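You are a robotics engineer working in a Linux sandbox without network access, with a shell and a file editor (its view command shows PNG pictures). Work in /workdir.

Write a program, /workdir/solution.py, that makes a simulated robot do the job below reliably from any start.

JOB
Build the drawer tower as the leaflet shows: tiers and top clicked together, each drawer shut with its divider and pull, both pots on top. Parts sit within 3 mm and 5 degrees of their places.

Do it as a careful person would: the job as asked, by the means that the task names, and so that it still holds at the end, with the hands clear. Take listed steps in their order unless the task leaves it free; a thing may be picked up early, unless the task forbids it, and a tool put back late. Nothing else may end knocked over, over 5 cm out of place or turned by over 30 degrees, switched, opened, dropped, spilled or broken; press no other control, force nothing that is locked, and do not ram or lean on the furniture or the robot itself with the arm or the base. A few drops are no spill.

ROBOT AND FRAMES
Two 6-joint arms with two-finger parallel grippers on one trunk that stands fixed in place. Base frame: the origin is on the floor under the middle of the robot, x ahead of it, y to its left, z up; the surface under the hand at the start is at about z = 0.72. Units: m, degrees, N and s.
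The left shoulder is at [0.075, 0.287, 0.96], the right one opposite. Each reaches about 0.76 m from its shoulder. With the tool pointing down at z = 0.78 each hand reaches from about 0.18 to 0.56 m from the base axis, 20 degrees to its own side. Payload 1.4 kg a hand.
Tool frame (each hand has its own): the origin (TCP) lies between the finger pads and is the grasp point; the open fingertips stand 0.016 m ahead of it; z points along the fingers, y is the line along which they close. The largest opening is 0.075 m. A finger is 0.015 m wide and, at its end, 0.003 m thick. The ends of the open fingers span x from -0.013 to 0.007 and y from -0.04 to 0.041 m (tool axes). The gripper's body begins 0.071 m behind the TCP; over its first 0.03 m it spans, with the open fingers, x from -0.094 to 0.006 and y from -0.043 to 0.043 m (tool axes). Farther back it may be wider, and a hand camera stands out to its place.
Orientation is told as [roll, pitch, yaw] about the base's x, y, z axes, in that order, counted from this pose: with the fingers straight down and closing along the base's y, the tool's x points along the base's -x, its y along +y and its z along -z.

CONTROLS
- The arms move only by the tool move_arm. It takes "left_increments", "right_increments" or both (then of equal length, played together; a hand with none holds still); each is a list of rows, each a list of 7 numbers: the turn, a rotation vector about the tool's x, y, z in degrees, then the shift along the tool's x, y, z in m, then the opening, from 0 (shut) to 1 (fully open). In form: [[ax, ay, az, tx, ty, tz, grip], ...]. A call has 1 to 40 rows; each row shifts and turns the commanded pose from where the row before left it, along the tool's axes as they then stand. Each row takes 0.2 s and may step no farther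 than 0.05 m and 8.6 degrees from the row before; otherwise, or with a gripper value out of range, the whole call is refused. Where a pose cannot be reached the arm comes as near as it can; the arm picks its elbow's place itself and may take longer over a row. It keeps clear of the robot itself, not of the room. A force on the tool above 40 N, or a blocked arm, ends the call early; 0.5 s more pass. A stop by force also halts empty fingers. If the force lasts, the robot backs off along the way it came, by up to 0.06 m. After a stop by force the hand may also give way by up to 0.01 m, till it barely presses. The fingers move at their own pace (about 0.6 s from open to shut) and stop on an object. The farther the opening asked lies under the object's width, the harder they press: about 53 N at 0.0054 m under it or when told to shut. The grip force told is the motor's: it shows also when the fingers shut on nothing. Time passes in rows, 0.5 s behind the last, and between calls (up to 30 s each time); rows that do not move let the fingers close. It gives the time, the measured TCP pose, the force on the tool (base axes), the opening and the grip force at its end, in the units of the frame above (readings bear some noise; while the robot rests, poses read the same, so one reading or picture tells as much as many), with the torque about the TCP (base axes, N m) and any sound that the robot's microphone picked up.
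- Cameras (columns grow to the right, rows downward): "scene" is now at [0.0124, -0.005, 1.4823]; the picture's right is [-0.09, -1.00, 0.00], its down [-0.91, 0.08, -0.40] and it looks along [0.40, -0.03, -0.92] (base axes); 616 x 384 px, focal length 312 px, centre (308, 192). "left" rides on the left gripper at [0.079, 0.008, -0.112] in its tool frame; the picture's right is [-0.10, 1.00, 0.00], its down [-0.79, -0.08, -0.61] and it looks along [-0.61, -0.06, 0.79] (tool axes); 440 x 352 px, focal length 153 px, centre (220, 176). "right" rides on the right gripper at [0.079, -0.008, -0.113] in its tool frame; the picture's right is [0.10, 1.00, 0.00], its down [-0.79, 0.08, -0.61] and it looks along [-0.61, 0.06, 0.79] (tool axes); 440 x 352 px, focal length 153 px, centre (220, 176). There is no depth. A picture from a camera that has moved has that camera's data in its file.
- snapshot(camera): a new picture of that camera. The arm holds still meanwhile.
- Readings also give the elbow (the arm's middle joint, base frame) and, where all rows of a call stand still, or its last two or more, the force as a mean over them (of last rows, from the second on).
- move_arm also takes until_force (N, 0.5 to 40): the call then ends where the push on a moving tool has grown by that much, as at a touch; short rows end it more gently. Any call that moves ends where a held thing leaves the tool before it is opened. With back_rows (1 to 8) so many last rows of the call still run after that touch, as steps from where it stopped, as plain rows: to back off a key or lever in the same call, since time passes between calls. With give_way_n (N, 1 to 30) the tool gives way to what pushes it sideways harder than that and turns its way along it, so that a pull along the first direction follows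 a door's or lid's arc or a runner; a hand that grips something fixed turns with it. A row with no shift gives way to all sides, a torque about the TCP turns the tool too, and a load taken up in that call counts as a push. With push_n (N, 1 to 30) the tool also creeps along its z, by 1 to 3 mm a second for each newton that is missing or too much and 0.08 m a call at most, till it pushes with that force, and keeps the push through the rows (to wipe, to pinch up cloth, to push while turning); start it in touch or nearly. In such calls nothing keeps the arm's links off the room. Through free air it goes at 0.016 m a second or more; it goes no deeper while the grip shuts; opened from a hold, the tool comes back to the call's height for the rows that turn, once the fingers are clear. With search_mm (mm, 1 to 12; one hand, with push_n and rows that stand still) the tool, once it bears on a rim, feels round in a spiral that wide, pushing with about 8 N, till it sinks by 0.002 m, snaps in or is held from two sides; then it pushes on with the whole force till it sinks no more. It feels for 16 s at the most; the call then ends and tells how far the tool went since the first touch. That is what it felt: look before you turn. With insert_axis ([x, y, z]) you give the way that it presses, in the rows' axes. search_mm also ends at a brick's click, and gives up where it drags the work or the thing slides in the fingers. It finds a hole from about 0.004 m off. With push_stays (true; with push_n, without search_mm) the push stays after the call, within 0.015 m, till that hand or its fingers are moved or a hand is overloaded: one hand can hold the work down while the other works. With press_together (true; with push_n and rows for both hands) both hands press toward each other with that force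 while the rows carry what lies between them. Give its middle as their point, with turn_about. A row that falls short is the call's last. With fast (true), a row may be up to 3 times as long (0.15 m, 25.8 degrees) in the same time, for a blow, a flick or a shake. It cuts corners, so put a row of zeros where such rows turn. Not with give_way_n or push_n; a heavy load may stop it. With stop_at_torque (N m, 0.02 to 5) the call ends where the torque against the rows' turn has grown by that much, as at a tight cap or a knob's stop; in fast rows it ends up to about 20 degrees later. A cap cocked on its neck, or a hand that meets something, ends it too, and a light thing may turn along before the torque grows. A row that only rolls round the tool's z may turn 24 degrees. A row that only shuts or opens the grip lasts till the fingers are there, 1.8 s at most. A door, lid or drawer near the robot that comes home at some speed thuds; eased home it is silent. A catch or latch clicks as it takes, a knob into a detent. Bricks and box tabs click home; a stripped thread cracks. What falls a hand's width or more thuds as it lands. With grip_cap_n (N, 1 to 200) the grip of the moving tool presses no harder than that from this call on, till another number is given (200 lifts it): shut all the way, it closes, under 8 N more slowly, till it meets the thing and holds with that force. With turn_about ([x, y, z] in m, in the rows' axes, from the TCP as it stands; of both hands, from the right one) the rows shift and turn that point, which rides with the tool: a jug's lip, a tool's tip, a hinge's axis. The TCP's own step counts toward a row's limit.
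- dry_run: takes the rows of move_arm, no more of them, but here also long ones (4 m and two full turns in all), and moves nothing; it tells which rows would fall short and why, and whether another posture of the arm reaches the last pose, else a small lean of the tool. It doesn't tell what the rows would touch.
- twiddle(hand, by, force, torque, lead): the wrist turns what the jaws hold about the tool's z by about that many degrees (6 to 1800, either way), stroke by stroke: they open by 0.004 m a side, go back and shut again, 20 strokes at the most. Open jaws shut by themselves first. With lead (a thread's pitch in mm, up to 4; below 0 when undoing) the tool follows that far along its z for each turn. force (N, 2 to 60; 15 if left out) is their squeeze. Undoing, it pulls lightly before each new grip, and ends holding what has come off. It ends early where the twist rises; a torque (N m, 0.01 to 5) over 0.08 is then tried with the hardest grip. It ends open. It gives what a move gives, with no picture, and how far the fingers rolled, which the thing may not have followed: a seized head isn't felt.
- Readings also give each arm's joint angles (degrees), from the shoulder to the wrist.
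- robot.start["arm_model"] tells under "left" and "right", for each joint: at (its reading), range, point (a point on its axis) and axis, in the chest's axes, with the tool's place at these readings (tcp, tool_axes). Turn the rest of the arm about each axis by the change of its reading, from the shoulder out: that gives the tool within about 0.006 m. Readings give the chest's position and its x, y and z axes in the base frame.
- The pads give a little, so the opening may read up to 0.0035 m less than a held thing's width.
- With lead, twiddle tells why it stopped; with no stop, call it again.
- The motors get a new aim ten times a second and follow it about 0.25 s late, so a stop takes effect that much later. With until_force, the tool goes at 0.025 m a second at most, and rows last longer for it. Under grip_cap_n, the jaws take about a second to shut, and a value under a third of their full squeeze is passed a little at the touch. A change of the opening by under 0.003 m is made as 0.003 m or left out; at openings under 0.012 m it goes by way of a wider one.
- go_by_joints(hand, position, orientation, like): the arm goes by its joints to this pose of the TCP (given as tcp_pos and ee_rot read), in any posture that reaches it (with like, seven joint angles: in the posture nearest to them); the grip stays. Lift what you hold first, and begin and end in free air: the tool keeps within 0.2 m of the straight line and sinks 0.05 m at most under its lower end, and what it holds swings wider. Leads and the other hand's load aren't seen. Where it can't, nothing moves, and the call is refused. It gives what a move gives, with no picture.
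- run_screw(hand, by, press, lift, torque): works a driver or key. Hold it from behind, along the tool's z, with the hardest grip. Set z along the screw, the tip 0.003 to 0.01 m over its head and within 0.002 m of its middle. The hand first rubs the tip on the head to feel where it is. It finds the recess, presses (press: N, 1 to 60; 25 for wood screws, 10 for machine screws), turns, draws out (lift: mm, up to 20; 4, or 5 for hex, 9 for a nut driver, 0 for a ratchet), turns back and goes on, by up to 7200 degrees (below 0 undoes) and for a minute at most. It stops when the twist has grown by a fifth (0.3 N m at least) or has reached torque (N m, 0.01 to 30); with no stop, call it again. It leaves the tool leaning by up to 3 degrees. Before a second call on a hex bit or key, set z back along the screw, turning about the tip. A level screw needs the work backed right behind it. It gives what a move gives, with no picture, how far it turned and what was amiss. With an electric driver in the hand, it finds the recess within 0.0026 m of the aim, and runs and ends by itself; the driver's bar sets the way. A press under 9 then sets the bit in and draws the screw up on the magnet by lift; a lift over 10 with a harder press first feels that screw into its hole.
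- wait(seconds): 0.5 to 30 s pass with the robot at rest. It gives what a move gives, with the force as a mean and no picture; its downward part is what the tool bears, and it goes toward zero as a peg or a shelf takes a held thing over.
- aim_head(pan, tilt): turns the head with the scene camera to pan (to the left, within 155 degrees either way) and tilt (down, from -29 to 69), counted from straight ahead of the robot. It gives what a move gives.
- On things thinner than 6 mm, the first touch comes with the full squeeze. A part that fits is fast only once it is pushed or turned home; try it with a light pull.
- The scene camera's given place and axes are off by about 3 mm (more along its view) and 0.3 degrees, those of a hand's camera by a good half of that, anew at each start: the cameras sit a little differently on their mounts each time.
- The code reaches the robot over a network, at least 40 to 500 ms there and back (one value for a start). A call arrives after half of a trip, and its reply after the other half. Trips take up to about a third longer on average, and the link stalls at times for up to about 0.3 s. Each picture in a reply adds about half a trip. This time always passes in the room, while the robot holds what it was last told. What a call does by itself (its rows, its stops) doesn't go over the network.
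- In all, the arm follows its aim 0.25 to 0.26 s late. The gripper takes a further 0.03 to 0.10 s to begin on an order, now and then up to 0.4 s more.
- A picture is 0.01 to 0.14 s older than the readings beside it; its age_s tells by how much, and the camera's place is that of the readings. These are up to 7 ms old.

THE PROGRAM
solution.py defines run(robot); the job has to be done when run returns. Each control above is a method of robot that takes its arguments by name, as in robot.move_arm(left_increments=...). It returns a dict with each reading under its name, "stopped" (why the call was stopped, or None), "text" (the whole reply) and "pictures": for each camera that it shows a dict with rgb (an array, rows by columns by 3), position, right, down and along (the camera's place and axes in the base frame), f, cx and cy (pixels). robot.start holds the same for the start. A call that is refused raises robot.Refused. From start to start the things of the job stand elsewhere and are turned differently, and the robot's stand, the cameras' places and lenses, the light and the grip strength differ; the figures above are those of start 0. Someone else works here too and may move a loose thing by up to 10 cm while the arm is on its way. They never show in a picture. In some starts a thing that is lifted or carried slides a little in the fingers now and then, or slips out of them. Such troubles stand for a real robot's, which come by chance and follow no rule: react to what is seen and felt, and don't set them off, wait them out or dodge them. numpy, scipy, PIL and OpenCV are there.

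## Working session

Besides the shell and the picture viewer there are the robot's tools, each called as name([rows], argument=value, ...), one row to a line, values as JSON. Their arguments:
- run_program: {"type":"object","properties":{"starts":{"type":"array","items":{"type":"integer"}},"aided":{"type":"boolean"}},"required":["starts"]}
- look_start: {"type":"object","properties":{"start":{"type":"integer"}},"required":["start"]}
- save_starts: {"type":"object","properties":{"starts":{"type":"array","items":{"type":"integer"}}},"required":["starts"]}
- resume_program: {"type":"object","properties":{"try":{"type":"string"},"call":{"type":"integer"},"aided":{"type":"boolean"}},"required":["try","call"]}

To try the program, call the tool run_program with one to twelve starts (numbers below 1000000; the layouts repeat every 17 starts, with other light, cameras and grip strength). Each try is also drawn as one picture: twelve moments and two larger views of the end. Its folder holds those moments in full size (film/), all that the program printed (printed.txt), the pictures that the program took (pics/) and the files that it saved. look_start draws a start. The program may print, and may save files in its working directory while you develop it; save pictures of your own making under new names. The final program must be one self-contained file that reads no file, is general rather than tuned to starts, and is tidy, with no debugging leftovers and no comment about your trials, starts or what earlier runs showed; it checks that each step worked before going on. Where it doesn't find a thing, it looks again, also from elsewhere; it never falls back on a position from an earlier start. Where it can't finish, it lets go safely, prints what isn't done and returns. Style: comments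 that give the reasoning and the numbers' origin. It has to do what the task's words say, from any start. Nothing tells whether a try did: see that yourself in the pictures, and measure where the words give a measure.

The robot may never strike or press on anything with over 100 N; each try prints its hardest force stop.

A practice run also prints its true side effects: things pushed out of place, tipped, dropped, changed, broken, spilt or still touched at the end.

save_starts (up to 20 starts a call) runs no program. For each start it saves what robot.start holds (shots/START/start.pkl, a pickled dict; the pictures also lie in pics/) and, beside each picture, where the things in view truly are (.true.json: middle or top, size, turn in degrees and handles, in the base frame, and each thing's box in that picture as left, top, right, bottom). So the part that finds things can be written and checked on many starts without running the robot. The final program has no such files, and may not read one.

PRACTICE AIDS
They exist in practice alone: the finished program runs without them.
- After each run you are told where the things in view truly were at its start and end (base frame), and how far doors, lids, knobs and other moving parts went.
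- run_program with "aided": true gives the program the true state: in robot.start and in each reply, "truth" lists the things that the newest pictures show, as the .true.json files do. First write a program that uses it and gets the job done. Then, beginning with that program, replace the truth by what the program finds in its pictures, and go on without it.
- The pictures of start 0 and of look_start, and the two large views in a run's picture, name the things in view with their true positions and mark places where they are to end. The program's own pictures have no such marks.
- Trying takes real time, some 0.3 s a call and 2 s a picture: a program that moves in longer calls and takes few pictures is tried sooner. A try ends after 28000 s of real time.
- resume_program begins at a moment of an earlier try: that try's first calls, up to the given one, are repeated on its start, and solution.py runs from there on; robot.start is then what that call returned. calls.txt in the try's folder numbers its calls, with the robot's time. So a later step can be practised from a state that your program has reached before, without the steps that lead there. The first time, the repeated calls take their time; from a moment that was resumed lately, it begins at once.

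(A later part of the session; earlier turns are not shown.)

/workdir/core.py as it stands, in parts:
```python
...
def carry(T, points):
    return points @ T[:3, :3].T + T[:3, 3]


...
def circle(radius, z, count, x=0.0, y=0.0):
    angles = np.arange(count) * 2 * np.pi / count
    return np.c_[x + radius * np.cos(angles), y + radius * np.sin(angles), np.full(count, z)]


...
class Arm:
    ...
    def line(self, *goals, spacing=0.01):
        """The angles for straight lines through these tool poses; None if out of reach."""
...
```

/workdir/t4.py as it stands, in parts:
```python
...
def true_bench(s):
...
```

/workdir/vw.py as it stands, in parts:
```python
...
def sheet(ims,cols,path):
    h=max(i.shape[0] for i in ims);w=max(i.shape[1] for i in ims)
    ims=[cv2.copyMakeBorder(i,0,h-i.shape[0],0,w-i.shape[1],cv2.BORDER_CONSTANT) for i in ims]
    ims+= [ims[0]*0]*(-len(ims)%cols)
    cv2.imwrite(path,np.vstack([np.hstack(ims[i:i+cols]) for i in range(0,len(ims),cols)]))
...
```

```bash
cd /workdir; cat src/40_arm.py src/50_bench.py
```

```text
# ---------------------------------------------------------------------------------------------
# The arms. "Angles" are those of the links, which differ from what the motors read.
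# ---------------------------------------------------------------------------------------------

JOINTS = [0, 1, 3, 4, 5, 6]  # of the seven readings, the third belongs to no joint
FINGERS_DOWN = np.diag([-1.0, 1.0, -1.0])
FULL_OPENING = 0.075
# Measured in free air: how far friction keeps each motor behind its aim, the play between motor and
# link to either side (only the unloaded first joint shows it), the trunk's lean, and how far each
# joint gives per metre that the gripper's weight has of leverage on it.
LAG = np.array([0.16, 0.33, 0.25, 0.2, 0.22, 0.25]) * DEG
PLAY = np.array([0.13, 0, 0, 0, 0, 0]) * DEG
LEAN = np.array([0, -1.1 * DEG, 0])
SAG = np.array([0, 0.7, 1.5, 5, 10, 10]) * DEG
GRIPPER_WEIGHT_AT = np.array([-0.03, 0, -0.11])
UNEXPLAINED = np.array([0.07, 0.04, 0.06, 0.1, 0.1, 0.15]) * DEG  # what that model leaves, anew after a move


class Chain:
    """The arm's kinematics, for many sets of angles at once."""

    def __init__(self, start, side):
        model = start['arm_model'][side]
        chest = pose(start['chest position'], np.array(start['chest axes']).T)
        self.zero, self.limits = np.radians(model['at'])[JOINTS], np.radians(model['range'])[JOINTS]
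        self.points = carry(chest, np.array(model['point'])[JOINTS])
        self.axes = unit(np.array(model['axis'])[JOINTS] @ chest[:3, :3].T)
        self.tool = chest @ pose(model['tcp'], squared_up(np.array(model['tool_axes']).T))
        self.twists = np.array([np.r_[np.c_[skew(axis), np.cross(point, axis)], [np.zeros(4)]]
                                for axis, point in zip(self.axes, self.points)])

    def forward(self, angles):
        """The tool's poses, and their motion with each joint."""
        change = (angles - self.zero)[..., None, None]
        steps = np.eye(4) + np.sin(change) * self.twists + (1 - np.cos(change)) * (self.twists @ self.twists)
        for joint in range(1, 6):
            steps[..., joint, :, :] = steps[..., joint - 1, :, :] @ steps[..., joint, :, :]
        T = steps[..., 5, :, :] @ self.tool
        axes = (steps[..., :3, :3] @ self.axes[:, :, None])[..., 0]
        points = (steps[..., :3, :3] @ self.points[:, :, None])[..., 0] + steps[..., :3, 3]
        return T, np.concatenate([np.cross(axes, T[..., None, :3, 3] - points), axes], -1).swapaxes(-1, -2)

    def usual_angles(self, goals):
        """A start for solve: elbow up, the wrist straight, turned and rolled toward the goals."""
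        wrist = goals[:, :3, 3] - 0.15 * goals[:, :3, 2] - self.points[0]
        home = self.tool[:3, 3] - self.points[0]
        angles = np.tile(np.radians([0, 30, 85, 60, 90, 0]), (len(goals), 1))
        angles[:, 0] = self.zero[0] + self.axes[0, 2] * (np.arctan2(wrist[:, 1], wrist[:, 0]) - np.arctan2(*home[1::-1]))
        T, jacobian = self.forward(angles)
        left = T[:, :3, :3].swapaxes(1, 2) @ goals[:, :3, :3]
        sense = (jacobian[:, 3:, 5] * T[:, :3, 2]).sum(1)
        angles[:, 5] = sense * np.arctan2(left[:, 1, 0] - left[:, 0, 1], left[:, 0, 0] + left[:, 1, 1])
        return angles

    def solve(self, goals, near=None):
        """The angles for each goal, and how far they stay inside the joints' ranges (-1 if it is missed)."""
        angles = self.usual_angles(goals) if near is None else np.ones((len(goals), 1)) * near
        unsolved = np.arange(len(goals))
        for _ in range(16):
            T, jacobian = self.forward(angles[unsolved])
            miss = np.c_[goals[unsolved, :3, 3] - T[:, :3, 3], turn_of(goals[unsolved, :3, :3] @ T[:, :3, :3].swapaxes(1, 2))]
            across = jacobian.swapaxes(1, 2)
            step = np.linalg.solve(across @ jacobian + 1e-5 * np.eye(6), across @ miss[..., None])[..., 0]
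            angles[unsolved] += step / np.maximum(np.abs(step).max(1, keepdims=True) / 0.5, 1)
            unsolved = unsolved[np.abs(miss).max(1) > 3e-5]
            if not len(unsolved):
                break
        angles[:, 5] = wrapped(angles[:, 5])
        margin = np.minimum(angles - self.limits[:, 0], self.limits[:, 1] - angles).min(1)
        margin[unsolved] = -1
        return angles, margin


class Hand(Frame):
    """Where the tool truly is. Its values: each joint's offset, sag and passing error, and the shift and
    turn of the arm's foot. The deviations are those that pictures of the parts showed between arms."""

    def __init__(self, belief, chain, motors):
        deviations = np.r_[np.array([0.3, 1, 1, 3, 3, 3]) * DEG, np.array([0, 1.5, 2.5, 2, 3, 3]) * DEG, UNEXPLAINED,
                           spread((8, 5, 4), (0.4, 0.3, 0.3))]
        super().__init__(belief, np.eye(4), deviations)
        self.chain, self.motors, self.play = chain, motors, np.zeros(6)

    def leverage(self, angles):
        T, jacobian = self.chain.forward(angles)
        arm = (T[..., :3, :3] @ GRIPPER_WEIGHT_AT)[..., None]
        return jacobian[..., 4, :] * arm[..., 0, :] - jacobian[..., 3, :] * arm[..., 1, :] - jacobian[..., 2, :]

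    def misreading(self, angles):
        """By how much the links' angles exceed the motors', play aside."""
        offset, sag, passing, _ = self.belief.values[self.slot].reshape(4, 6)
        return offset + passing + (SAG + sag) * self.leverage(angles)

    def refresh(self):
        error, foot = self.belief.values[self.slot[18:]], self.chain.points[0]
        self.foot = pose(error[:3]) @ turned_about(foot, LEAN + error[3:])
        self.angles = self.motors + self.play + self.misreading(self.motors)
        T, jacobian = self.chain.forward(self.angles)
        self.pose = self.foot @ T
        self.jacobian = self.share_of(None)
        self.jacobian[:, self.slot] = np.c_[jacobian, jacobian * self.leverage(self.motors), jacobian, lever(T[:3, 3] - foot)]

    def advance(self, track):
        """Takes note of the motors' angles in the order in which they were passed."""
        travel = 0.0
        for motors in track:
            self.play = np.clip(self.play - (motors - self.motors), -PLAY, PLAY)
            travel += np.abs(motors - self.motors).max()
            self.motors = motors
        kept, slot = np.exp(-travel / (8 * DEG)), self.slot[12:18]
        self.belief.mix(slot, kept * np.eye(len(self.belief.values))[slot], np.sqrt(1 - kept ** 2) * UNEXPLAINED)
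        values = self.belief.values.copy()
        values[slot] *= kept
        self.belief.set(values)

    def poses(self, angles):
        return self.foot @ self.chain.forward(angles)[0]

    def solve(self, goals, near=None):
        return self.chain.solve(inverse(self.foot) @ np.asarray(goals), near)


class Arm:
    """Moves one arm through given link angles, making up for friction and play."""

    def __init__(self, robot, belief, side):
        self.robot, self.side, self.reply = robot, side, robot.start
        self.chain = Chain(robot.start, side)
        self.hand = Hand(belief, self.chain, self.read_motors())
        self.mount = inverse(self.read_pose()) @ camera_pose(robot.start['pictures'][side])
        self.camera = Frame(belief, self.mount, spread((1.7, 1.7, 2.2), 0.2), self.hand)
        self.held, self.opening = None, FULL_OPENING
        # The aim is what the motors were last told, heading the way each last went (-1 to 1), and
        # droop what lies between aim and motors besides friction, as from a load.
        self.aim, self.heading, self.droop = self.hand.motors, np.zeros(6), np.zeros(6)
        self.in_step = True

    def reading(self, name):
        return self.reply[self.side + '_' + name]

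    def read_pose(self):
        R = Rotation.from_euler('xyz', self.reading('ee_rot'), degrees=True).as_matrix()
        return pose(self.reading('tcp_pos'), R @ FINGERS_DOWN)

    def read_motors(self):
        """The pose reads finer than the joint angles do, so these are worked out from it."""
        return self.chain.solve(self.read_pose()[None], np.radians(self.reading('joint angles'))[JOINTS])[0][0]

    def note(self, reply, track=()):
        self.reply = reply
        self.hand.advance([*track, self.read_motors()])

    def solids(self):
        T, half = self.hand.pose, self.reading('gripper_width') / 2
        return [(PALM, T, None), (STALK, T, None)] + [(FINGERS[s], T @ pose((0, s * half, 0)), None) for s in (-1, 1)]

    def picture(self):
        picture = self.robot.snapshot(camera=self.side)['pictures'][self.side]
        tool = camera_pose(picture) @ inverse(self.mount)
        self.hand.advance(self.chain.solve(tool[None], self.hand.motors)[0])
        return picture

    def aims_for(self, path, pace, extra):
        """The motors' aims for a path, cut into rows; also the heading at its end."""
        angles, heading, aims = self.hand.angles, self.heading, [self.aim]
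        for target, more in zip(path, extra):
            heading = np.clip(heading + (target - angles) / (0.04 * DEG), -1, 1)
            aim = target - self.hand.misreading(target) + (PLAY + LAG) * heading + self.droop + more
            motion = motion_to(*self.chain.forward(np.array([aim, aims[-1]]))[0])
            turning = max(np.linalg.norm(motion[3:]), np.abs(aim - aims[-1]).max())
            count = int(max(np.linalg.norm(motion[:3]) / pace, turning / (6.5 * DEG))) + 1
            aims += list(np.linspace(aims[-1], aim, count + 1)[1:])
            angles = target
        return aims[1:], heading

    def increments(self, aims):
        poses = self.chain.forward(np.array([self.aim, *aims]))[0]
        steps = [inverse(a) @ b for a, b in zip(poses, poses[1:])]
        return [np.r_[np.degrees(turn_of(T[:3, :3])), T[:3, 3], self.opening / FULL_OPENING].tolist() for T in steps]

    def follow(self, path, pace=0.035, free=True, extra=None, **options):
        """Goes through a list of angles, pace metres a row at most. Tells whether all rows ran."""
        aims, heading = self.aims_for(path, pace, np.zeros((len(path), 6)) if extra is None else extra)
        for first in range(0, len(aims), 40):
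            part = slice(first, first + 40)
            reply = self.robot.move_arm(**{self.side + '_increments': self.increments(aims[part])}, **options)
            if reply['stopped'] or 'out of reach' in reply['text']:
                self.note(reply)
                self.lose_step()
                return False
            self.note(reply, aims[part][:-2] if free else ())
            self.aim = aims[part][-1]
        self.heading = heading
        if free:
            self.droop += 0.5 * (self.aim - self.hand.motors - LAG * heading - self.droop)
        return True

    def lose_step(self):
        """After a stop the commanded pose is known only roughly: about where the arm is."""
        self.aim, self.heading, self.droop, self.in_step = self.hand.motors, np.zeros(6), np.zeros(6), False

    def regain_step(self):
        """In free air: go_by_joints takes an absolute pose, which makes the commanded one known again."""
        if not self.in_step:
            self.aim = self.hand.motors
            T = self.chain.forward(self.aim)[0]
            angles = Rotation.from_matrix(T[:3, :3] @ FINGERS_DOWN).as_euler('xyz', degrees=True)
            self.note(self.robot.go_by_joints(hand=self.side, position=T[:3, 3].tolist(), orientation=angles.tolist(),
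                                              like=self.reading('joint angles')))
            self.heading, self.droop, self.in_step = np.zeros(6), np.zeros(6), True

    def line(self, *goals, spacing=0.01):
        """The angles for straight lines through these tool poses; None if out of reach."""
        poses = [self.hand.pose]
        for goal in goals:
            start = poses[-1]
            motion = motion_to(goal, start)
            count = int(max(np.linalg.norm(motion[:3]) / spacing, np.linalg.norm(motion[3:]) / (4 * DEG))) + 1
            poses += [moved(start, motion * (i + 1) / count) for i in range(count)]
        angles, margin = self.hand.solve(poses[1:], self.hand.angles)
        return list(angles) if margin.min() > 0 else None

    def grip(self, opening, **options):
        self.opening = opening
        rows = [[0, 0, 0, 0, 0, 0, opening / FULL_OPENING]]
        self.note(self.robot.move_arm(**{self.side + '_increments': rows}, **options))
        return self.reading('gripper_width')


# ---------------------------------------------------------------------------------------------
# The bench: what stands where.
# ---------------------------------------------------------------------------------------------

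BOARD_TOP = 0.726  # the table's 0.72 and the board's 6 mm
BOARD_HALF = np.array([0.175, 0.45])
FAIR_SCORE, FAIR_SUPPORT = 0.42, 0.55  # below these, a search or a fit has not met the thing itself


def standing(mm, degrees):
    """The deviations of something that stands flat."""
    return spread((mm, mm, 0.1), (0.05, 0.05, degrees))


class Bench:
    def __init__(self, robot):
        self.robot, self.belief = robot, Belief()
        self.arms = [Arm(robot, self.belief, side) for side in ('left', 'right')]
        self.head = Frame(self.belief, camera_pose(robot.start['pictures']['scene']), spread((3, 3, 4), 0.3))
        self.tiers = [Thing(self.belief, colour + ' tier', TIER, colour) for colour in ('purple', 'pink', 'teal')]
        self.drawers = [Thing(self.belief, 'drawer', DRAWER, 'grey') for _ in self.tiers]
        self.pulls = [Thing(self.belief, 'pull', PULL, 'yellow') for _ in self.tiers]
        self.dividers = [Thing(self.belief, 'divider', DIVIDER, 'blue') for _ in self.tiers]
        self.tray = Thing(self.belief, 'top tray', TRAY, 'purple')
        self.pot = Thing(self.belief, 'clip pot', POT, 'green')
        self.cup = Thing(self.belief, 'pen cup', CUP, 'orange')
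        self.things = [*self.tiers, self.tray, *self.drawers, self.pot, self.cup, *self.dividers, *self.pulls]
        self.belief.set(self.belief.values)
        self.board, self.fixed, self.light = None, [(PLATE, np.eye(4), None)], {}

    def obstacles(self, besides=()):
        return [thing.solid for thing in self.things if thing.found and thing not in besides] + self.fixed

    def solids_besides(self, things):
        return self.obstacles(things) + [solid for arm in self.arms for solid in arm.solids()]

    def view(self, picture, frame):
        """Until the board is found, the middle of the arms' reach is taken to be mostly board."""
        view = View(picture, frame)
        pixels = np.mgrid[4:view.rgb.shape[1]:8, 4:view.rgb.shape[0]:8].reshape(2, -1).T
        points = view.on_level(pixels, BOARD_TOP)
        if self.board is None:
            pixels = pixels[(np.abs(points[:, :2] - (0.42, 0)) < (0.11, 0.35)).all(1)]
        else:
            pixels = pixels[self.off_board(points) < -0.01]
        free = view.first_hits(pixels, self.solids_besides(()))[1] < 0
        self.light[frame] = view.light_on(pixels[free]) or self.light.get(frame, (np.float32(0), 50))
        view.sort_colours(*self.light[frame])
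        return view

    def overview(self):
        return self.view(self.robot.snapshot(camera='scene')['pictures']['scene'], self.head)

    def close_view(self, arm):
        return self.view(arm.picture(), arm.camera)

    @staticmethod
    def plan_view(view, colour, z):
        """A grid of 4 mm cells over the table at height z, and the share of a colour in each."""
        x, y = np.meshgrid(np.arange(0.08, 0.80, 4 * MM), np.arange(-0.72, 0.72, 4 * MM), indexing='ij')
        points = np.dstack([x, y, np.full_like(x, z)])
        pixels = view.project(points)
        return points, lookup(view.share[colour], pixels) * view.inside(pixels, 0)

    def find_board(self, view):
        """Its far edge and its ends are always in sight; the near edge may lie under the plate."""
        points, share = self.plan_view(view, 'board', BOARD_TOP)
        mask = cv2.morphologyEx((share > 0.5).astype(np.uint8), cv2.MORPH_OPEN, np.ones((3, 3)))
        _, labels, stats, _ = cv2.connectedComponentsWithStats(cv2.morphologyEx(mask, cv2.MORPH_CLOSE, np.ones((5, 5))))
        ahead = np.bincount(labels[np.abs(points[..., 1]) < 0.3], minlength=len(stats))
        cells = points[labels == 1 + ahead[1:].argmax()][:, :2]
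        angle = np.radians((cv2.minAreaRect(cells.astype(np.float32))[2] + 45) % 90 - 45)
        R = turn((0, 0, angle))[:2, :2]
        low, high = np.percentile(cells @ R, (0.3, 99.7), axis=0)
        self.board = upright(*(R @ (high[0] - BOARD_HALF[0], (low[1] + high[1]) / 2)), BOARD_TOP, angle)
        self.fixed.append((LEAFLET, self.board, None))

    def off_board(self, points):
        return (np.abs(carry(inverse(self.board), points)[..., :2]) - BOARD_HALF).max(-1)

    def seeds(self, view, thing, beyond):
        """Spots, up to so far beyond the board, under blobs of the thing's colour that nothing else explains."""
        shape = thing.shape
        points, share = self.plan_view(view, thing.colour, BOARD_TOP + shape.middle[2])
        size = max(3, int(0.7 * (shape.high - shape.low)[:2].min() / (4 * MM)) | 1)
        level = cv2.blur(share.astype(np.float32), (size, size))
        chosen = (level > 0.3) & (self.off_board(points) < beyond)
        points, level = points[chosen], level[chosen]
        if len(points):
            solids = self.obstacles([thing])
            depth, owner, _ = view.first_hits(view.project(points), solids)
            explained = np.array([solid is LEAFLET or colour == thing.colour for solid, _, colour in solids] + [False])
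            level[explained[owner] & (depth < np.linalg.norm(points - view.eye, axis=1) + 0.03)] = 0
        spots = []
        while len(points) and level.max() > 0 and len(spots) < 8:
            spots.append(points[level.argmax()])
            level[np.linalg.norm(points - spots[-1], axis=1) < 0.6 * shape.radius + 0.012] = 0
        return spots

    def match(self, view, thing, spot, radius):
        """The best score and pose of the thing standing near a spot, turned any way."""
        T = upright(*spot[:2], BOARD_TOP)
        stand_in = SimpleNamespace(shape=thing.shape, colour=thing.colour, pose=T)
        step = np.clip(3 * view.pixel_size(T[:3, 3]) / thing.shape.radius, 3 * DEG, 12 * DEG)
        turns = np.linspace(0, thing.shape.period, int(thing.shape.period / step) + 1, endpoint=False)
        score, guess = search(view, [stand_in], self.solids_besides([thing]), T, radius, turns)[0]
        return score, guess @ T

    def adopt(self, view, thing, T):
        """Fits the thing from pose T, and from the same turned half round, since most parts look
        much alike that way. Keeps the better one if the picture bears it out."""
        before, results = self.belief.snapshot(), []
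        for half_turns in range(2 if thing.shape.period > np.pi else 1):
            thing.put(T @ upright(0, 0, 0, half_turns * np.pi), standing(5, 6 if thing.shape.period > DEG else 0.1))
            edges = fit(view, [thing], self.solids_besides).get(thing)
            if edges is not None and edges.support() > FAIR_SUPPORT and edges.border.sum() > 8:
                results.append((edges.evidence(), self.belief.snapshot()))
            self.belief.restore(before)
        if results:
            self.belief.restore(max(results, key=lambda result: result[0])[1])
            thing.found = True
        return bool(results)

    def survey(self, view, things, beyond=0.02):
        """Looks for these things anywhere in a picture. Returns those that it met."""
        met = []
        for colour in dict.fromkeys(thing.colour for thing in things):
            wanted = [thing for thing in things if thing.colour == colour]
            kinds = {thing.shape: thing for thing in wanted}.values()
            matches = [(*self.match(view, kind, spot, 0.4 * kind.shape.radius + 0.008), kind.shape)
                       for kind in kinds for spot in self.seeds(view, kind, beyond)]
            for score, T, shape in sorted(matches, key=lambda match: -match[0]):
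                thing = next((thing for thing in wanted if thing.shape is shape and thing not in met), None)
                if thing and score > FAIR_SCORE and not self.taken(thing, T) and self.adopt(view, thing, T):
                    met.append(thing)
        return met

    def taken(self, thing, T):
        """Whether a part of the same colour is known to stand in that very place."""
        return any(np.linalg.norm((other.pose - T)[:3, 3]) < 0.45 * (thing.shape.radius + other.shape.radius)
                   for other in self.things if other.found and other is not thing and other.colour == thing.colour)

    def observe(self, view, wanted=(), besides=()):
        """Fits the wanted things and the big ones near by, which tell where the camera is.
        Returns the Edges of those that the picture bears out."""
        def in_sight(thing):
            middle = carry(thing.pose, thing.shape.middle)
            return view.inside(view.project(middle), 0) and 0 < view.local(middle)[2] and view.pixel_size(middle) < 3.5 * MM

        marks = [thing for thing in self.things if thing.found and thing.shape in (TIER, TRAY, DRAWER)
                 and not thing.carrier and in_sight(thing) and thing not in [*wanted, *besides]]
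        marks.sort(key=lambda thing: np.linalg.norm(thing.pose[:3, 3] - view.eye))
        things, guesses = [*wanted, *marks[:4]], {}
        if marks:
            pivot, doubt = marks[0].pose, marks[0].doubt(view.frame)
            if doubt[:2].max() + doubt[5] * 0.06 > 1.5 * view.pixel_size(pivot[:3, 3]):
                turns = np.linspace(-3, 3, 2 * int(doubt[5] / (0.7 * DEG)) + 1) * doubt[5] * (doubt[5] > 0.7 * DEG)
                group = marks[:3]
                guess = search(view, group, self.solids_besides(group), pivot, 3.5 * doubt[:2].max(), turns)[0][1]
                guesses = {marks[0]: guess}
        before = self.belief.snapshot()
        while things:
            sets = fit(view, things, self.solids_besides, guesses, (5, 3, 2, 1.5, 1) if guesses else (3, 2, 1.5, 1))
            weak = sorted((edges.support(), i) for i, edges in enumerate(map(sets.get, things)) if edges)
            if not weak or weak[0][0] > FAIR_SUPPORT:
                return sets
            self.belief.restore(before)
            del things[weak[0][1]]
        return {}
```

```bash
cd /workdir; cat src/60_planner.py src/70_handling.py
```

```text
# ---------------------------------------------------------------------------------------------
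# Planning: grasps, free places and routes.
# ---------------------------------------------------------------------------------------------

TIP = 0.016  # from the TCP to the fingertips
X, Y, Z = np.eye(3)
LEANS = np.radians([0, 15, -15, 30, -30, 42, -42])
FINGER_SKIN = {side: FINGERS[side].skin(5 * MM) for side in (-1, 1)}
BODY_SKIN = np.vstack([PALM.skin(20 * MM), STALK.skin(15 * MM)])

Grasp = namedtuple('Grasp', 'pose width opening cost')  # the tool's pose is told in the part's frame
Move = namedtuple('Move', 'arm grasp goal')


def gripper_skin(opening):
    return np.vstack([FINGER_SKIN[side] + Y * side * opening / 2 for side in (-1, 1)] + [BODY_SKIN])


def pinches(shape, top, along, width, depth, spots=(0,), leans=LEANS, gaps=(8,), cost=0.0):
    """Grasps from above (sizes in mm) of a wall that runs through the point top. The tool may lean
    only within the wall's plane, or the pads would not lie flat."""
    grasps = []
    for spot, lean, gap, x in itertools.product(spots, leans, gaps, (along, -along)):
        R = turn(lean * np.cross(x, Z)) @ np.c_[x, np.cross(x, Z), -Z]
        tool = pose((top + spot * along - depth * Z) * MM - TIP * R[:, 2], R)
        opening = (width + 2 * gap) * MM
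        if shape.distance(carry(tool, gripper_skin(opening))).min() > 1.9 * MM:
            penalty = cost + (lean / (35 * DEG)) ** 2 + (max(gaps) - gap) / 4
            grasps.append(Grasp(tool, width * MM, opening, penalty))
    return grasps


def all_grasps():
    sides = (-1, 1)
    grasps = {
        TIER: [g for s in sides for g in pinches(TIER, (s * 47.5, 0, 45), Y, 9, 25, (-12, 5, 22), gaps=(8, 5))]
        + pinches(TIER, (0, 60, 45), X, 4, 22, (-10, 10), gaps=(8, 5), cost=0.5),
        TRAY: [g for s in sides for g in pinches(TRAY, (s * 50.5, 0, 21), Y, 3, 10, (s * 8, s * 24), gaps=(7, 5))
               + pinches(TRAY, (0, s * 60.5, 21), X, 3, 10, (s * 16, s * 24), gaps=(7, 5), cost=0.3)],
        DRAWER: pinches(DRAWER, (0, -57.9, 35), X, 3, 11, (-19, 19), gaps=(7, 5))
        + pinches(DRAWER, (0, -57.9, 35), X, 3, 20, (-22, 22), gaps=(7, 5))
        + pinches(DRAWER, (0, 57.9, 35), X, 3, 20, (-8, 8), gaps=(7, 5))
        + [g for s in sides for g in pinches(DRAWER, (s * 40.9, 0, 35), Y, 3, 16, (-10, -24, 32), gaps=(7, 5))],
        PULL: pinches(PULL, (0, 0, 19), X, 24, 15, gaps=(7, 5)) + pinches(PULL, (0, -8.5, 19), Y, 16, 15, gaps=(7, 5)),
        DIVIDER: pinches(DIVIDER, (0, 0, 30), X, 3, 13, (-8, 0, 8), gaps=(7,)),
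        POT: [g for along in (X, Y) for g in pinches(POT, (0, 0, 34), along, 40, 18, gaps=(8, 5))],
        CUP: [g for angle in np.arange(0, 180, 22.5) * DEG
              for g in pinches(CUP, (0, 0, 60), turn(angle * Z) @ X, 44, 24, gaps=(8, 5))],
    }
    return grasps


def clearance(points, obstacles, enough=0.03):
    """The least distance of some points from the obstacles and the board, if it is less than enough."""
    least = min(enough, points[:, 2].min() - BOARD_TOP)
    for solid, T, _ in obstacles:
        local = carry(inverse(T), points)
        local = local[((local > solid.low - enough) & (local < solid.high + enough)).all(1)]
        if len(local):
            # The arm refuses to come near the plate at all.
            least = min(least, solid.distance(local).min() - (0.015 if solid is PLATE else 0))
    return least


def posture_cost(arm, tools):
    """Inf out of reach; grows near the joints' limits and as the elbow straightens (at 14 degrees)."""
    angles, margin = arm.hand.solve(tools)
    cost = (np.maximum(18 * DEG - margin, 0) / (10 * DEG)) ** 2 + (np.maximum(55 * DEG - angles[:, 2], 0) / (20 * DEG)) ** 2
    return np.where((margin > 6 * DEG) & (angles[:, 2] > 27 * DEG), cost, np.inf)


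def grasp_costs(arm, poses, grasps, rise):
    """For each pose of a part and each grasp: the cost of being there, and that much above."""
    tools = (np.asarray(poses)[:, None] @ np.array([grasp.pose for grasp in grasps])).reshape(-1, 4, 4)
    costs = np.full(len(tools), np.inf)
    wrists = tools[:, :3, 3] - 0.2 * tools[:, :3, 2]
    near = np.flatnonzero(np.linalg.norm(wrists - arm.chain.points[0], axis=1) < 0.6)
    if len(near):
        costs[near] = np.maximum(posture_cost(arm, tools[near]), posture_cost(arm, pose(rise * Z) @ tools[near]))
    return costs.reshape(len(poses), -1) + [grasp.cost / 2 for grasp in grasps]


class Planner:
    def __init__(self, bench):
        self.bench, self.grasps = bench, all_grasps()

    def crowding(self, thing, T, grasp, rise):
        """Inf if the open gripper would touch something on its way down to a grasp; else a small cost."""
        points = carry(T @ grasp.pose, gripper_skin(grasp.opening))
        room = clearance(np.vstack([points + Z * rise * k / 3 for k in range(4)]), self.bench.obstacles([thing]))
        return max(0.0, 1 - room / (6 * MM)) if room > 1.5 * MM else np.inf

    def holds(self, thing, T, grasps, rise, arms=None):
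        """The costs of all the ways to hold a part at pose T, by (arm, index of the grasp)."""
        crowding = functools.cache(lambda index: self.crowding(thing, T, grasps[index], rise))
        costs = {(arm, index): cost + crowding(index) for arm in arms or self.bench.arms
                 for index, cost in enumerate(grasp_costs(arm, [T], grasps, rise)[0]) if np.isfinite(cost)}
        return {way: cost for way, cost in costs.items() if np.isfinite(cost)}

    def room_map(self, besides, reserved=()):
        """Returns a function that tells how far points on the board are from all that stands there."""
        corner, cell = np.array([0.0, -0.8]), 4 * MM
        free = np.ones((200, 400), np.uint8)
        for solid, T, _ in [*self.bench.obstacles(besides), *reserved]:
            if solid is not PLATE:
                outline = (carry(T, np.vstack(solid.lumps))[:, :2] - corner) / cell
                cv2.fillConvexPoly(free, cv2.convexHull(outline[:, ::-1].round().astype(np.int32)), 0)
        room = cv2.distanceTransform(free, cv2.DIST_L2, 5) * cell
        return lambda points: lookup(room, (points[..., 1::-1] - corner[::-1]) / cell)

    def free_poses(self, thing, reserved=(), pitch=0.025):
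        """Poses on the board where the part would stand clear of everything, with a cost for tight ones."""
        shape, board = thing.shape, self.bench.board
        half = (shape.high - shape.low)[:2] / 2
        footprint = np.array([(x, y, 0) for x in np.linspace(-1, 1, 7) for y in np.linspace(-1, 1, 7)]) * np.r_[half, 0]
        spots = itertools.product(*(np.arange(-size, size, pitch) for size in BOARD_HALF))
        turns = np.arange(0, shape.period - 1e-6, 22.5 * DEG)
        poses = np.array([board @ upright(x, y, 0) for x, y in spots])[:, None] @ [upright(0, 0, 0, a) for a in turns]
        poses = poses.reshape(-1, 4, 4)
        points = footprint @ poses[:, :3, :3].swapaxes(1, 2) + poses[:, None, :3, 3]
        room = self.room_map([thing], reserved)(points).min(1)
        # It may overhang a little, but not stand where the plate hides it.
        good = (room > 0.012) & (self.bench.off_board(points).max(1) < 0.25 * half.min()) & (poses[:, 0, 3] > 0.235)
        return poses[good], np.maximum(1 - room[good] / 0.03, 0)

    def plan(self, thing, goals, final_grasps, rise, reserved=()):
        """The next move toward one of the goals: straight there, or else to a free place where
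        a better grasp can be had. Without goals, just to a free place."""
        grasps = self.grasps[thing.shape]
        final = {id(grasp) for grasp in final_grasps}
        starts = self.holds(thing, thing.pose, grasps, thing.shape.high[2] * 0.5 + 0.02)
        ends = {}
        for goal in goals:
            for (arm, index), cost in self.holds(thing, goal, grasps, rise).items():
                if id(grasps[index]) in final and cost < ends.get((arm, index), (np.inf,))[0]:
                    ends[arm, index] = cost, goal
        best = min(((starts[way] + 2 * cost, Move(way[0], grasps[way[1]], goal))
                    for way, (cost, goal) in ends.items() if way in starts), key=lambda o: o[0], default=(np.inf, None))
        detour = 3.0 + 2 * min((cost for cost, _ in ends.values()), default=0)
        if not starts or (goals and not ends) or best[0] < detour + min(starts.values()):
            return best[1]

        poses, costs = self.free_poses(thing, reserved)
        if not len(poses):
            return best[1]
        costs = costs + 2 * np.linalg.norm(poses[:, :3, 3] - thing.pose[:3, 3], axis=1)
        nearest = np.min([np.linalg.norm(poses[:, :2, 3] - arm.chain.points[0, :2], axis=1) for arm in self.bench.arms], 0)
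        costs += 10 * np.maximum(nearest - 0.38, 0)
        chosen = np.random.default_rng(0).permutation(len(poses))[:500]
        poses, costs = poses[chosen], costs[chosen]

        def leg(ways):
            ways = sorted(ways, key=ways.get)[:14]
            return ways, np.hstack([grasp_costs(arm, poses, [grasps[index]], 0.04) for arm, index in ways])

        first, down = leg(starts)
        down += [starts[way] for way in first]
        second, up = leg({way: cost for way, (cost, _) in ends.items()}) if goals else ([], np.zeros((len(poses), 1)))
        up += [2 * ends[way][0] for way in second] or 0
        totals = 3.0 + costs + down.min(1) + up.min(1)
        for i in np.argsort(totals)[:40]:
            if totals[i] >= best[0]:
                break
            arm, index = first[down[i].argmin()]
            total = totals[i] + self.crowding(thing, poses[i], grasps[index], 0.04)
            if goals:
                total += self.crowding(thing, poses[i], grasps[second[up[i].argmin()][1]], 0.04)
            if total < best[0]:
                best = total, Move(arm, grasps[index], poses[i])
        return best[1]

    def route(self, arm, goal):
        """Angles from where the arm is to the goal's angles, rising no higher than it must; or None."""
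        points = gripper_skin(arm.reading('gripper_width'))
        if arm.held:
            points = np.vstack([points, carry(arm.held.local, arm.held.shape.outline)])
        riders = [thing for thing in self.bench.things if thing.rides_on(arm.hand)]
        obstacles = self.bench.obstacles(riders)
        for other in self.bench.arms:
            obstacles = obstacles + (other.solids() if other is not arm else [])
        ends = np.array([arm.hand.angles, goal])
        tools = arm.hand.poses(ends)
        room = [clearance(carry(T, points), obstacles) for T in tools]

        def clear(path):
            for leg, (a, b) in enumerate(zip(path, path[1:])):
                steps = np.linspace(a, b, int(np.abs(b - a).max() / (2 * DEG)) + 2)
                for T in arm.hand.poses(steps):
                    # Next to its ends a route can't have more room than they have.
                    needed = min([0.02] + [r - 2 * MM + 0.1 * np.linalg.norm(T[:3, 3] - end[:3, 3]) for r, end in zip(room, tools)])
                    if clearance(carry(T, points), obstacles) < needed:
                        return False
            return True

        def raised(k, height):
            T = lifted(tools[k], max(0, height - tools[k][2, 3]))
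            inward = unit(np.r_[arm.chain.points[0, :2] - T[:2, 3], 0])
            options = [pose(inward * d) @ T for d in np.arange(0, 0.2, 0.02)]
            angles, margin = arm.hand.solve(options, ends[k])
            return list(angles[(margin > 2 * DEG) & (angles[:, 2] > 24 * DEG)][:1])

        low = min(tools[0][2, 3], tools[1][2, 3])
        middle = arm.hand.solve([pose((0.32, arm.chain.points[0, 1] * 0.7, 0.99), FINGERS_DOWN)])[0][0]
        for via, height in itertools.product(([], [middle]), np.arange(low, max(1.03, low + 0.01), 0.03)):
            path = [ends[0], *raised(0, height), *via, *raised(1, height), ends[1]]
            if clear(path):
                return [b for a, b in zip(path, path[1:]) if np.abs(b - a).max() > 1e-3] or [goal]
        return None

    def viewpoints(self, arm, target, distance=0.2):
        """Angles, the easiest first, from which the hand's camera sees a point well from above."""
        sight = unit(turn(14 * DEG * Y) @ arm.mount[:3, 2])  # a little beyond the fingertips
        tools = []
        for yaw, lean, pitch in itertools.product(np.arange(0, 360, 30) * DEG, (0, 20 * DEG), (0, 20 * DEG, 35 * DEG)):
            outward = unit(np.r_[target[:2] - arm.chain.points[0, :2], 0])
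            R = turn(pitch * np.cross(outward, Z)) @ turn(yaw * Z) @ FINGERS_DOWN @ turn(lean * Y)
            tools.append(pose(target - R @ (sight * distance + arm.mount[:3, 3]), R))
        tools = np.array(tools)
        costs = posture_cost(arm, tools) + 3 * (1 + tools[:, 2, :3] @ sight)
        points, obstacles = gripper_skin(arm.opening), self.bench.obstacles()
        order = [i for i in np.argsort(costs) if np.isfinite(costs[i]) and clearance(carry(tools[i], points), obstacles) > 0.02]
        return [(costs[i], angles) for i, angles in zip(order, arm.hand.solve(tools[order])[0])] if order else []


# ---------------------------------------------------------------------------------------------
# Handling: looking, taking and putting down.
# ---------------------------------------------------------------------------------------------

class Setback(Exception):
    """A step did not go as planned; it is taken up again from what is then seen."""


def above(thing, tool, gap):
    """The tool's pose, lifted until the fingertips are that far above the part."""
    top = carry(thing.pose, thing.shape.outline)[:, 2].max()
    return lifted(tool, top + gap - carry(tool, TIP * Z)[2])


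class Handling:
    def __init__(self, robot):
        self.bench = Bench(robot)
        self.planner = Planner(self.bench)
        self.parked = set()

    def travel(self, arm, angles, opening=None):
        """Only one arm is over the board at a time."""
        for other in self.bench.arms:
            if other is not arm:
                self.park(other)
        self.parked.discard(arm)
        self.go(arm, angles, opening)

    def go(self, arm, angles, opening=None):
        arm.regain_step()
        path = self.planner.route(arm, angles)
        arm.opening = arm.opening if opening is None else opening
        if path is None or not arm.follow(path):
            raise Setback('the way is blocked')

    def travel_to(self, arm, tool, opening=None):
        angles, margin = arm.hand.solve([tool])
        if margin[0] < 0:
            raise Setback('out of reach')
        self.travel(arm, angles[0], opening)

    def park(self, arm):
        """Beside the board and high up, where the arm hides nothing from the head's camera."""
        if arm not in self.parked:
            place = pose((0.25, np.copysign(0.42, arm.chain.points[0, 1]), 1.0), FINGERS_DOWN)
            self.go(arm, arm.hand.solve([place])[0][0])
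            self.parked.add(arm)

    def slide(self, arm, *tools, **options):
        path = arm.line(*tools)
        if path is None or not arm.follow(path, **options):
            raise Setback('a straight move fell short')

    def settle(self, arm, tool, within, tries=3):
        """Each move ends about 0.6 mm off by chance, and more after a long one, so correct and read again."""
        for _ in range(tries):
            miss = motion_to(tool, arm.hand.pose)
            if np.linalg.norm(miss[:3]) + 0.03 * np.linalg.norm(miss[3:]) < within:
                break
            self.slide(arm, tool)

    def look(self, arm, wanted=()):
        return self.bench.observe(self.bench.close_view(arm), wanted)

    def take_stock(self):
        bench = self.bench
        for arm in bench.arms:
            self.park(arm)
        view = bench.overview()
        bench.find_board(view)
        bench.survey(view, bench.things)
        bench.fixed += [(HOLDER, divider.pose, 'wood') for divider in bench.dividers if divider.found]
        for arm in bench.arms:
            self.calibrate(arm)

    def calibrate(self, arm):
        """Pictures of the big parts from unlike postures tell how the arm's readings are off."""
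        marks = [thing for thing in self.bench.things if thing.found and thing.shape in (TIER, TRAY, DRAWER)]
        marks.sort(key=lambda thing: np.linalg.norm(thing.pose[:2, 3] - (0.4, arm.chain.points[0, 1] / 2)))
        options = [option for mark in marks[:4] for option in self.planner.viewpoints(arm, mark.pose[:3, 3], 0.26)]
        visited = []
        while options and len(visited) < 3:
            novelty = lambda angles: min((np.linalg.norm(angles - other) for other in visited), default=0)
            _, angles = options.pop(int(np.argmin([cost - 1.5 * novelty(angles) for cost, angles in options])))
            self.travel(arm, angles)
            if self.look(arm):
                visited.append(angles)

    def examine(self, arm, thing):
        """Finds a standing part anew in a picture from close by."""
        bench = self.bench
        view = bench.close_view(arm)
        if thing.examined and thing in bench.observe(view, [thing]):
            return True
        if not thing.examined:
            bench.observe(view, besides=[thing])
        score, T = bench.match(view, thing, thing.pose[:3, 3], 0.012)
        thing.examined = (score > FAIR_SCORE and bench.adopt(view, thing, T)) or bool(bench.survey(view, [thing], 0.12))
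        return thing.examined

    def take(self, thing, choose):
        """Picks a standing part up, by the move that choose() gives once the part has been seen closely."""
        move = choose()
        for _ in range(4):
            if move is None:
                raise Setback('no way to grasp the ' + thing.name)
            arm, grasp, believed = move.arm, move.grasp, thing.pose
            self.travel_to(arm, above(thing, thing.pose @ grasp.pose, 0.02), grasp.opening)
            if not self.examine(arm, thing):
                raise Setback('the ' + thing.name + ' is not in its place')
            thing.turn_nearest_to(believed)
            if np.abs(motion_to(thing.pose, believed) / spread(8, 8)).max() < 1:
                break
            move = choose()
        tool = thing.pose @ grasp.pose
        self.slide(arm, above(thing, tool, 0.005), tool)
        self.settle(arm, tool, 1.5 * MM)
        width = arm.grip(0.0)
        if not -4.5 * MM < width - grasp.width < 2 * MM:
            raise Setback('the fingers missed the ' + thing.name)
        # The pads square the part up and centre it; within their plane it stays as it stood.
        error = motion_to(inverse(arm.hand.pose) @ thing.pose @ grasp.pose, np.eye(4)) * (1, 0, 1, 0, 1, 0)
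        across = np.abs(grasp.pose[:3, 1])
        thing.put(arm.hand.pose @ moved(np.eye(4), error) @ inverse(grasp.pose), spread(0.6, 0.6), arm.hand,
                  remembered=np.r_[1 - across, across])
        arm.held, arm.grasp = thing, grasp
        return move

    def release(self, arm):
        arm.grip(arm.grasp.opening)
        arm.held = None

    def put_down(self, arm, goal):
        thing = arm.held
        self.travel_to(arm, lifted(goal, 0.025) @ inverse(thing.local))
        self.look(arm, [thing])
        tool = goal @ inverse(thing.local)
        self.slide(arm, lifted(tool, 0.006))
        self.slide(arm, lifted(tool, -0.002), free=False)
        T = thing.pose
        self.release(arm)
        thing.put(upright(*T[:2, 3], BOARD_TOP, yaw_of(T)), standing(1.5, 1.5), remembered=(1, 1, 0, 0, 0, 1))
        self.slide(arm, above(thing, arm.hand.pose, 0.02))
        self.examine(arm, thing)

    def lift(self, arm, height):
        self.slide(arm, lifted(arm.hand.pose, height))
```

```bash
cd /workdir; cat dev.py dv.py build.py solution.py t4.py vw.py; ls runs runs/010_start0 shots
```

```text
"""dev harness: logging robot, checkpoints, overlays"""
import os,sys,glob,traceback
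from dv import *
import core
class Log:
    def __init__(s,robot,n=0): s.r=robot; s.n=n; s.start=robot.start; s.Refused=robot.Refused; s.truth=robot.start.get('truth'); s.calls=[]; s.clock=0; s.loud=False; s.npic=0
    def __getattr__(s,name):
        def call(**kw):
            r=getattr(s.r,name)(**kw); s.n+=1
            if name=='snapshot': s.truth=r.get('truth'); s.npic+=1
            if 'clock' in r: s.clock=r['clock']
            s.last=r; s.calls.append((s.n,name,kw,{k:v for k,v in r.items() if k!='pictures'}))
            extra=[l for l in r.get('text','').split('\n') if l and ':' not in l[:24] and 'joints allow' not in l or 'sound' in l.lower() or 'reach' in l] if name not in('snapshot','dry_run') else []
            if extra or r.get('stopped'): print('   [%d t=%.0f %s]'%(s.n,s.clock,name),r.get('stopped'),'|'.join(extra)[:400])
            return r
        return call
NAMES={id(v):k for k,v in vars(core).items() if isinstance(v,Solid)}
def save(job,name):
    class P(pickle.Pickler):
        def persistent_id(s,o): return 'robot' if isinstance(o,Log) else NAMES.get(id(o))
    n=job.bench.robot.n; P(open('ck_%s.pkl'%name,'wb')).dump((n,job)); print('== checkpoint',name,'call',n,'t=%.0f'%job.bench.robot.clock)
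def load(path,robot=None):
    log=Log(robot) if robot else None
    class U(pickle.Unpickler):
        def persistent_load(s,k): return log if k=='robot' else getattr(core,k)
    n,job=U(open(path,'rb')).load()
    if log: log.n=n
    return job
VERB=[True]
_observe=Bench.observe
def observe(s,view,wanted=(),besides=()):
    t=time.time(); sets=_observe(s,view,wanted,besides); r=s.robot
    if VERB[0]:
        print('  look %d %.1fs'%(r.n,time.time()-t),' '.join('%s:%d/%.2f'%(x.name.replace(' ','_'),e.border.sum(),e.support()) for x,e in sets.items()),'LOST' if any(w not in sets for w in wanted) else '',
              *[str(err(w,r.truth).round(1)) for w in wanted if r.truth])
    os.makedirs('ov',exist_ok=True); cv2.imwrite('ov/%04d.jpg'%r.n,overlay(view,list(sets.values())+edges_of(s,view,[w for w in wanted if w not in sets]),2,crop=False,flip=view.frame is not s.head),[1,92])
    return sets
Bench.observe=observe
def rep(arm,tool,tag=''):
    print('  ',tag,'n=%d'%arm.robot.n,'off',(motion_to(arm.hand.pose,tool)/SC).round(1),'F',arm.reading('wrist_force'),'w',arm.reading('gripper_width'),'lag',np.degrees(arm.aim-arm.hand.motors))
def main(robot,f,ck=None):
    job=load(ck,robot) if ck else None
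    log=job.bench.robot if ck else Log(robot)
    try: f(job or getattr(core,'Job',Handling)(log))
    except Exception: traceback.print_exc(file=sys.stdout)
    pickle.dump(log.calls,open('calls.pkl','wb'))
"""dev helpers on top of core"""
from core import *
import pickle,time,json
from vw import sheet,pic
np.set_printoptions(precision=2,suppress=True,linewidth=170)
SC=spread(1,1)
KIND={'small drawer':DRAWER,'top tray':TRAY,'drawer pull':PULL,'drawer divider':DIVIDER,'pen cup':CUP,'clip pot':POT,'drawer tier':TIER}
def err(thing,truth):
    """(dx,dy,dz mm, dyaw deg) against the nearest true thing of that kind"""
    m=carry(thing.pose,thing.shape.middle)
    c=[t for t in truth if KIND.get(t['name']) is thing.shape]
    if not c: return np.full(4,np.nan)
    t=min(c,key=lambda t:np.linalg.norm(m-t['centre'])); p=thing.shape.period
    return np.r_[(m-t['centre'])/MM,((yaw_of(thing.pose)-t['yaw']*DEG+p/2)%p-p/2)/DEG]
def overlay(view,sets,f=3,gain=1.4,crop=True,flip=True):
    im=cv2.resize(np.clip(view.rgb[:,:,::-1]*gain,0,255).astype(np.uint8),None,fx=f,fy=f,interpolation=cv2.INTER_CUBIC); U=[]
    for e in sets:
        u=e.drawn(e.thing.pose)[0]; U.append(u)
        for (x,y),b,h in zip(((u+.5)*f-.5).round().astype(int),e.border,e.hits()):
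            if x>=0 and y>=0: im[y:y+1+(f>2)*b,x:x+1+(f>2)*b]=(0,0,255) if not h else (0,255,0) if b else (255,255,0)
    if crop and U:
        U=np.vstack(U); lo=np.maximum((U.min(0)-8)*f,0).astype(int); hi=((U.max(0)+8)*f).astype(int); im=im[lo[1]:hi[1],lo[0]:hi[0]]
    return np.ascontiguousarray(np.rot90(im,2)) if flip else im
def edges_of(b,view,things):
    out=[]
    for t in things:
        e=Edges(view,t,t.pose,b.solids_besides([t]))
        if len(e): e.measure(1); out.append(e)
    return out
class Fake:
    def __init__(s,start): s.start=start
import glob,sys
src=''.join(open(f).read() for f in sorted(glob.glob('/workdir/src/*.py'))).rstrip()+'\n'
open('/workdir/core.py','w').write(src)
if 'final' in sys.argv: open('/workdir/solution.py','w').write(src)
import sys; sys.path.insert(0,'/workdir')
from dev import *
def f(j):
    b=j.bench; r=b.robot; t0=time.time()
    j.take_stock(); print('stock',time.time()-t0,[t.name for t in b.things if not t.found])
    for a in b.arms: print(a.side,b.belief.values[a.hand.slot[:6]]/DEG,b.belief.values[a.hand.slot[18:]]/SC,a.hand.doubt(b.tiers[0])/SC)
    save(j,'stock')
    arm=b.arms[1]; out=[]; rng=np.random.default_rng(0)
    j.travel_to(arm,pose((.33,-.3,.9),FINGERS_DOWN))
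    while len(out)<150:
        R=turn(rng.normal(0,.3,3)*(1,1,0))@turn(Z*rng.uniform(-3.2,3.2))@FINGERS_DOWN; T=pose((rng.uniform(.15,.28),rng.uniform(-.42,.1),rng.uniform(.74,.88)),R)
        q,m=arm.chain.solve(T[None])
        if m[0]<3*DEG: continue
        c=clearance(carry(T,gripper_skin(.075)),[(PLATE,np.eye(4),None)],.1)
        pts=carry(T,gripper_skin(.075)); c=PLATE.distance(pts).min()
        if not -.01<c<.06: continue
        mid=arm.chain.solve(pose((.12,0,0))@T[None],q[0])[0][0]
        aims=list(np.linspace(arm.aim,mid,6)[1:])+list(np.linspace(mid,q[0],5)[1:])
        txt=r.dry_run(right_increments=arm.increments(aims))['text']; out.append((T,c,txt))
    pickle.dump(out,open('dry.pkl','wb'))
    # stiffness
    p=j.planner; free,_=p.free_poses(b.pot); k=np.argmin(np.linalg.norm(free[:,:2,3]-(.36,-.05),axis=1)+_*.2); spot=free[k][:3,3]; print('spot',spot)
    for yaw in (40,130):
        T=pose(spot+Z*TIP,turn(Z*yaw*DEG)@FINGERS_DOWN); j.travel_to(arm,lifted(T,.04),0.0); j.slide(arm,lifted(T,.006)); rep(arm,T,'near')
        for d in (0,3,6,10,15,20,10,0):
            arm.follow(list(arm.hand.solve([lifted(T,-d*MM)],arm.hand.angles)[0]),free=False); rep(arm,T,'press %d'%d)
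            if abs(arm.reading('wrist_force')[2])>28: break
        j.slide(arm,lifted(T,.04))
def run(robot): main(robot,f)
from dv import *
import sys
def true_bench(s):
    st=pickle.load(open(f'shots/{s}/start.pkl','rb')); tr=json.load(open(f'shots/{s}/pics/000_scene.true.json'))['things']
    b=Bench(Fake(st)); tiers=sorted([t for t in tr if t['name']=='drawer tier'],key=lambda t:t['centre'][1])
    left=list(b.things)
    for t in tr:
        if t['name']=='work board': b.board=upright(*t['centre'][:2],.726,(t['yaw']+90)*DEG); b.fixed.append((LEAFLET,b.board,None))
        if t['name'] not in KIND: continue
        th=[b.tiers[0],b.tiers[2],b.tiers[1]][tiers.index(t)] if t in tiers else next(x for x in left if x.shape is KIND[t['name']])
        left.remove(th); th.put(upright(*t['centre'][:2],.726,t['yaw']*DEG),standing(1,1)); th.found=True
    return b
if __name__=='__main__':
    t=time.time(); G=all_grasps(); print(time.time()-t,[len(g) for g in G.values()],len(gripper_skin(.02)))
    for s in (0,15):
        b=true_bench(s); p=Planner(b)
        for th in b.things:
            t=time.time(); goal=upright(.36,0,.726+.1,-90*DEG)
            m=p.plan(th,[goal@upright(0,0,0,a) for a in np.arange(0,2*np.pi-.01,max(th.shape.period,90*DEG))],p.grasps[th.shape],.04)
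            print(s,th.name,th.pose[:2,3],'%.1fs'%(time.time()-t),m and (m.arm.side,m.grasp.pose[:3,3]/MM,round(m.grasp.cost,2),m.goal[:3,3]))
import pickle,cv2,numpy as np,sys
def pic(l): return l[2]['pictures'][l[1]]
def sheet(ims,cols,path):
    h=max(i.shape[0] for i in ims);w=max(i.shape[1] for i in ims)
    ims=[cv2.copyMakeBorder(i,0,h-i.shape[0],0,w-i.shape[1],cv2.BORDER_CONSTANT) for i in ims]
    ims+= [ims[0]*0]*(-len(ims)%cols)
    cv2.imwrite(path,np.vstack([np.hstack(ims[i:i+cols]) for i in range(0,len(ims),cols)]))
def proj(p,X):
    d=np.asarray(X)-p['position']; return np.array([d@p['right'],d@p['down']])/(d@p['along'])*p['f']+[p['cx'],p['cy']]
def crop(l,X,r,f,gain=1.5,lab=''):
    p=pic(l); u=proj(p,X); im=cv2.getRectSubPix(np.ascontiguousarray(p['rgb'][:,:,::-1]),(2*r,2*r),(round(u[0])-.5,round(u[1])-.5))
    im=cv2.resize(np.clip(np.rot90(im,2)*float(gain),0,255).astype(np.uint8),None,fx=f,fy=f,interpolation=cv2.INTER_CUBIC)
    cv2.putText(im,lab,(3,14),0,.5,(255,255,255)); return im
runs:
002_start1
003_start0
004_start0
005_start0
006_start0
007_start0
007_start3
007_start7
008_start0
008_start7
010_start0

runs/010_start0:
calls.pkl
calls.txt
ck_stock.pkl
dry.pkl
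film
film.png
ov
pics
printed.txt
solution.py

shots:
0
1
10
100
101
102
103
104
105
106
107
108
109
11
110
111
112
113
114
115
116
117
118
119
12
13
14
15
16
2
3
4
5
6
7
8
9
```

View /workdir/start0/pics/000_scene.png

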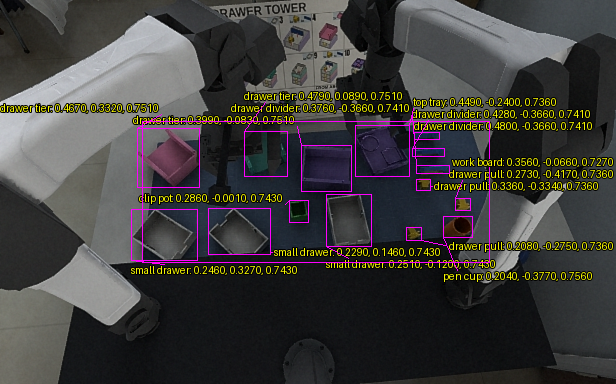

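```bash
cd /workdir; cat > lay.py <<'E'
from t4 import *
COL={'purple':(160,60,120),'pink':(180,120,255),'teal':(160,160,0),'grey':(200,200,200),'yellow':(0,220,255),'blue':(255,100,0),'green':(0,200,0),'orange':(0,120,255)}
def draw(b,label='',extra=(),s=400):
    im=np.zeros((int(.62*s),int(1.2*s),3),np.uint8)
    px=lambda P:np.c_[(0.6-P[:,1])*s,(0.72-P[:,0])*s].round().astype(np.int32)
    cv2.fillConvexPoly(im,px(carry(b.board,np.array([(-.175,-.45,0),(.175,-.45,0),(.175,.45,0),(-.175,.45,0)]))),(60,40,20))
    cv2.rectangle(im,*map(tuple,px(np.array([(.15,.408,0),(0,-.408,0)]))),(70,70,70),-1)
    for y in (-.3,.3):
        for r in (.38,.47): cv2.circle(im,tuple(px(np.array([(.06,y,0)]))[0]),int(r*s),(90,90,90),1)
    for t in b.things:
        if t.found:
            cv2.fillConvexPoly(im,cv2.convexHull(px(carry(t.pose,np.vstack(t.shape.lumps)))),COL[t.colour])
            cv2.line(im,*map(tuple,px(carry(t.pose,np.array([(0,0,0),(0,t.shape.low[1],0)])))),(0,0,255),1)
    for sh,T in extra:
        cv2.polylines(im,[cv2.convexHull(px(carry(T,np.vstack(sh.lumps))))],True,(255,255,255),1); cv2.line(im,*map(tuple,px(carry(T,np.array([(0,0,0),(0,sh.low[1],0)])))),(255,255,255),1)
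    cv2.putText(im,label,(3,14),0,.5,(255,255,255)); return im
if __name__=='__main__':
    sheet([draw(true_bench(s),str(s),s=300) for s in range(17)],4,'v/lay.png')
E
python3 lay.py
```

```text
(no output)
```

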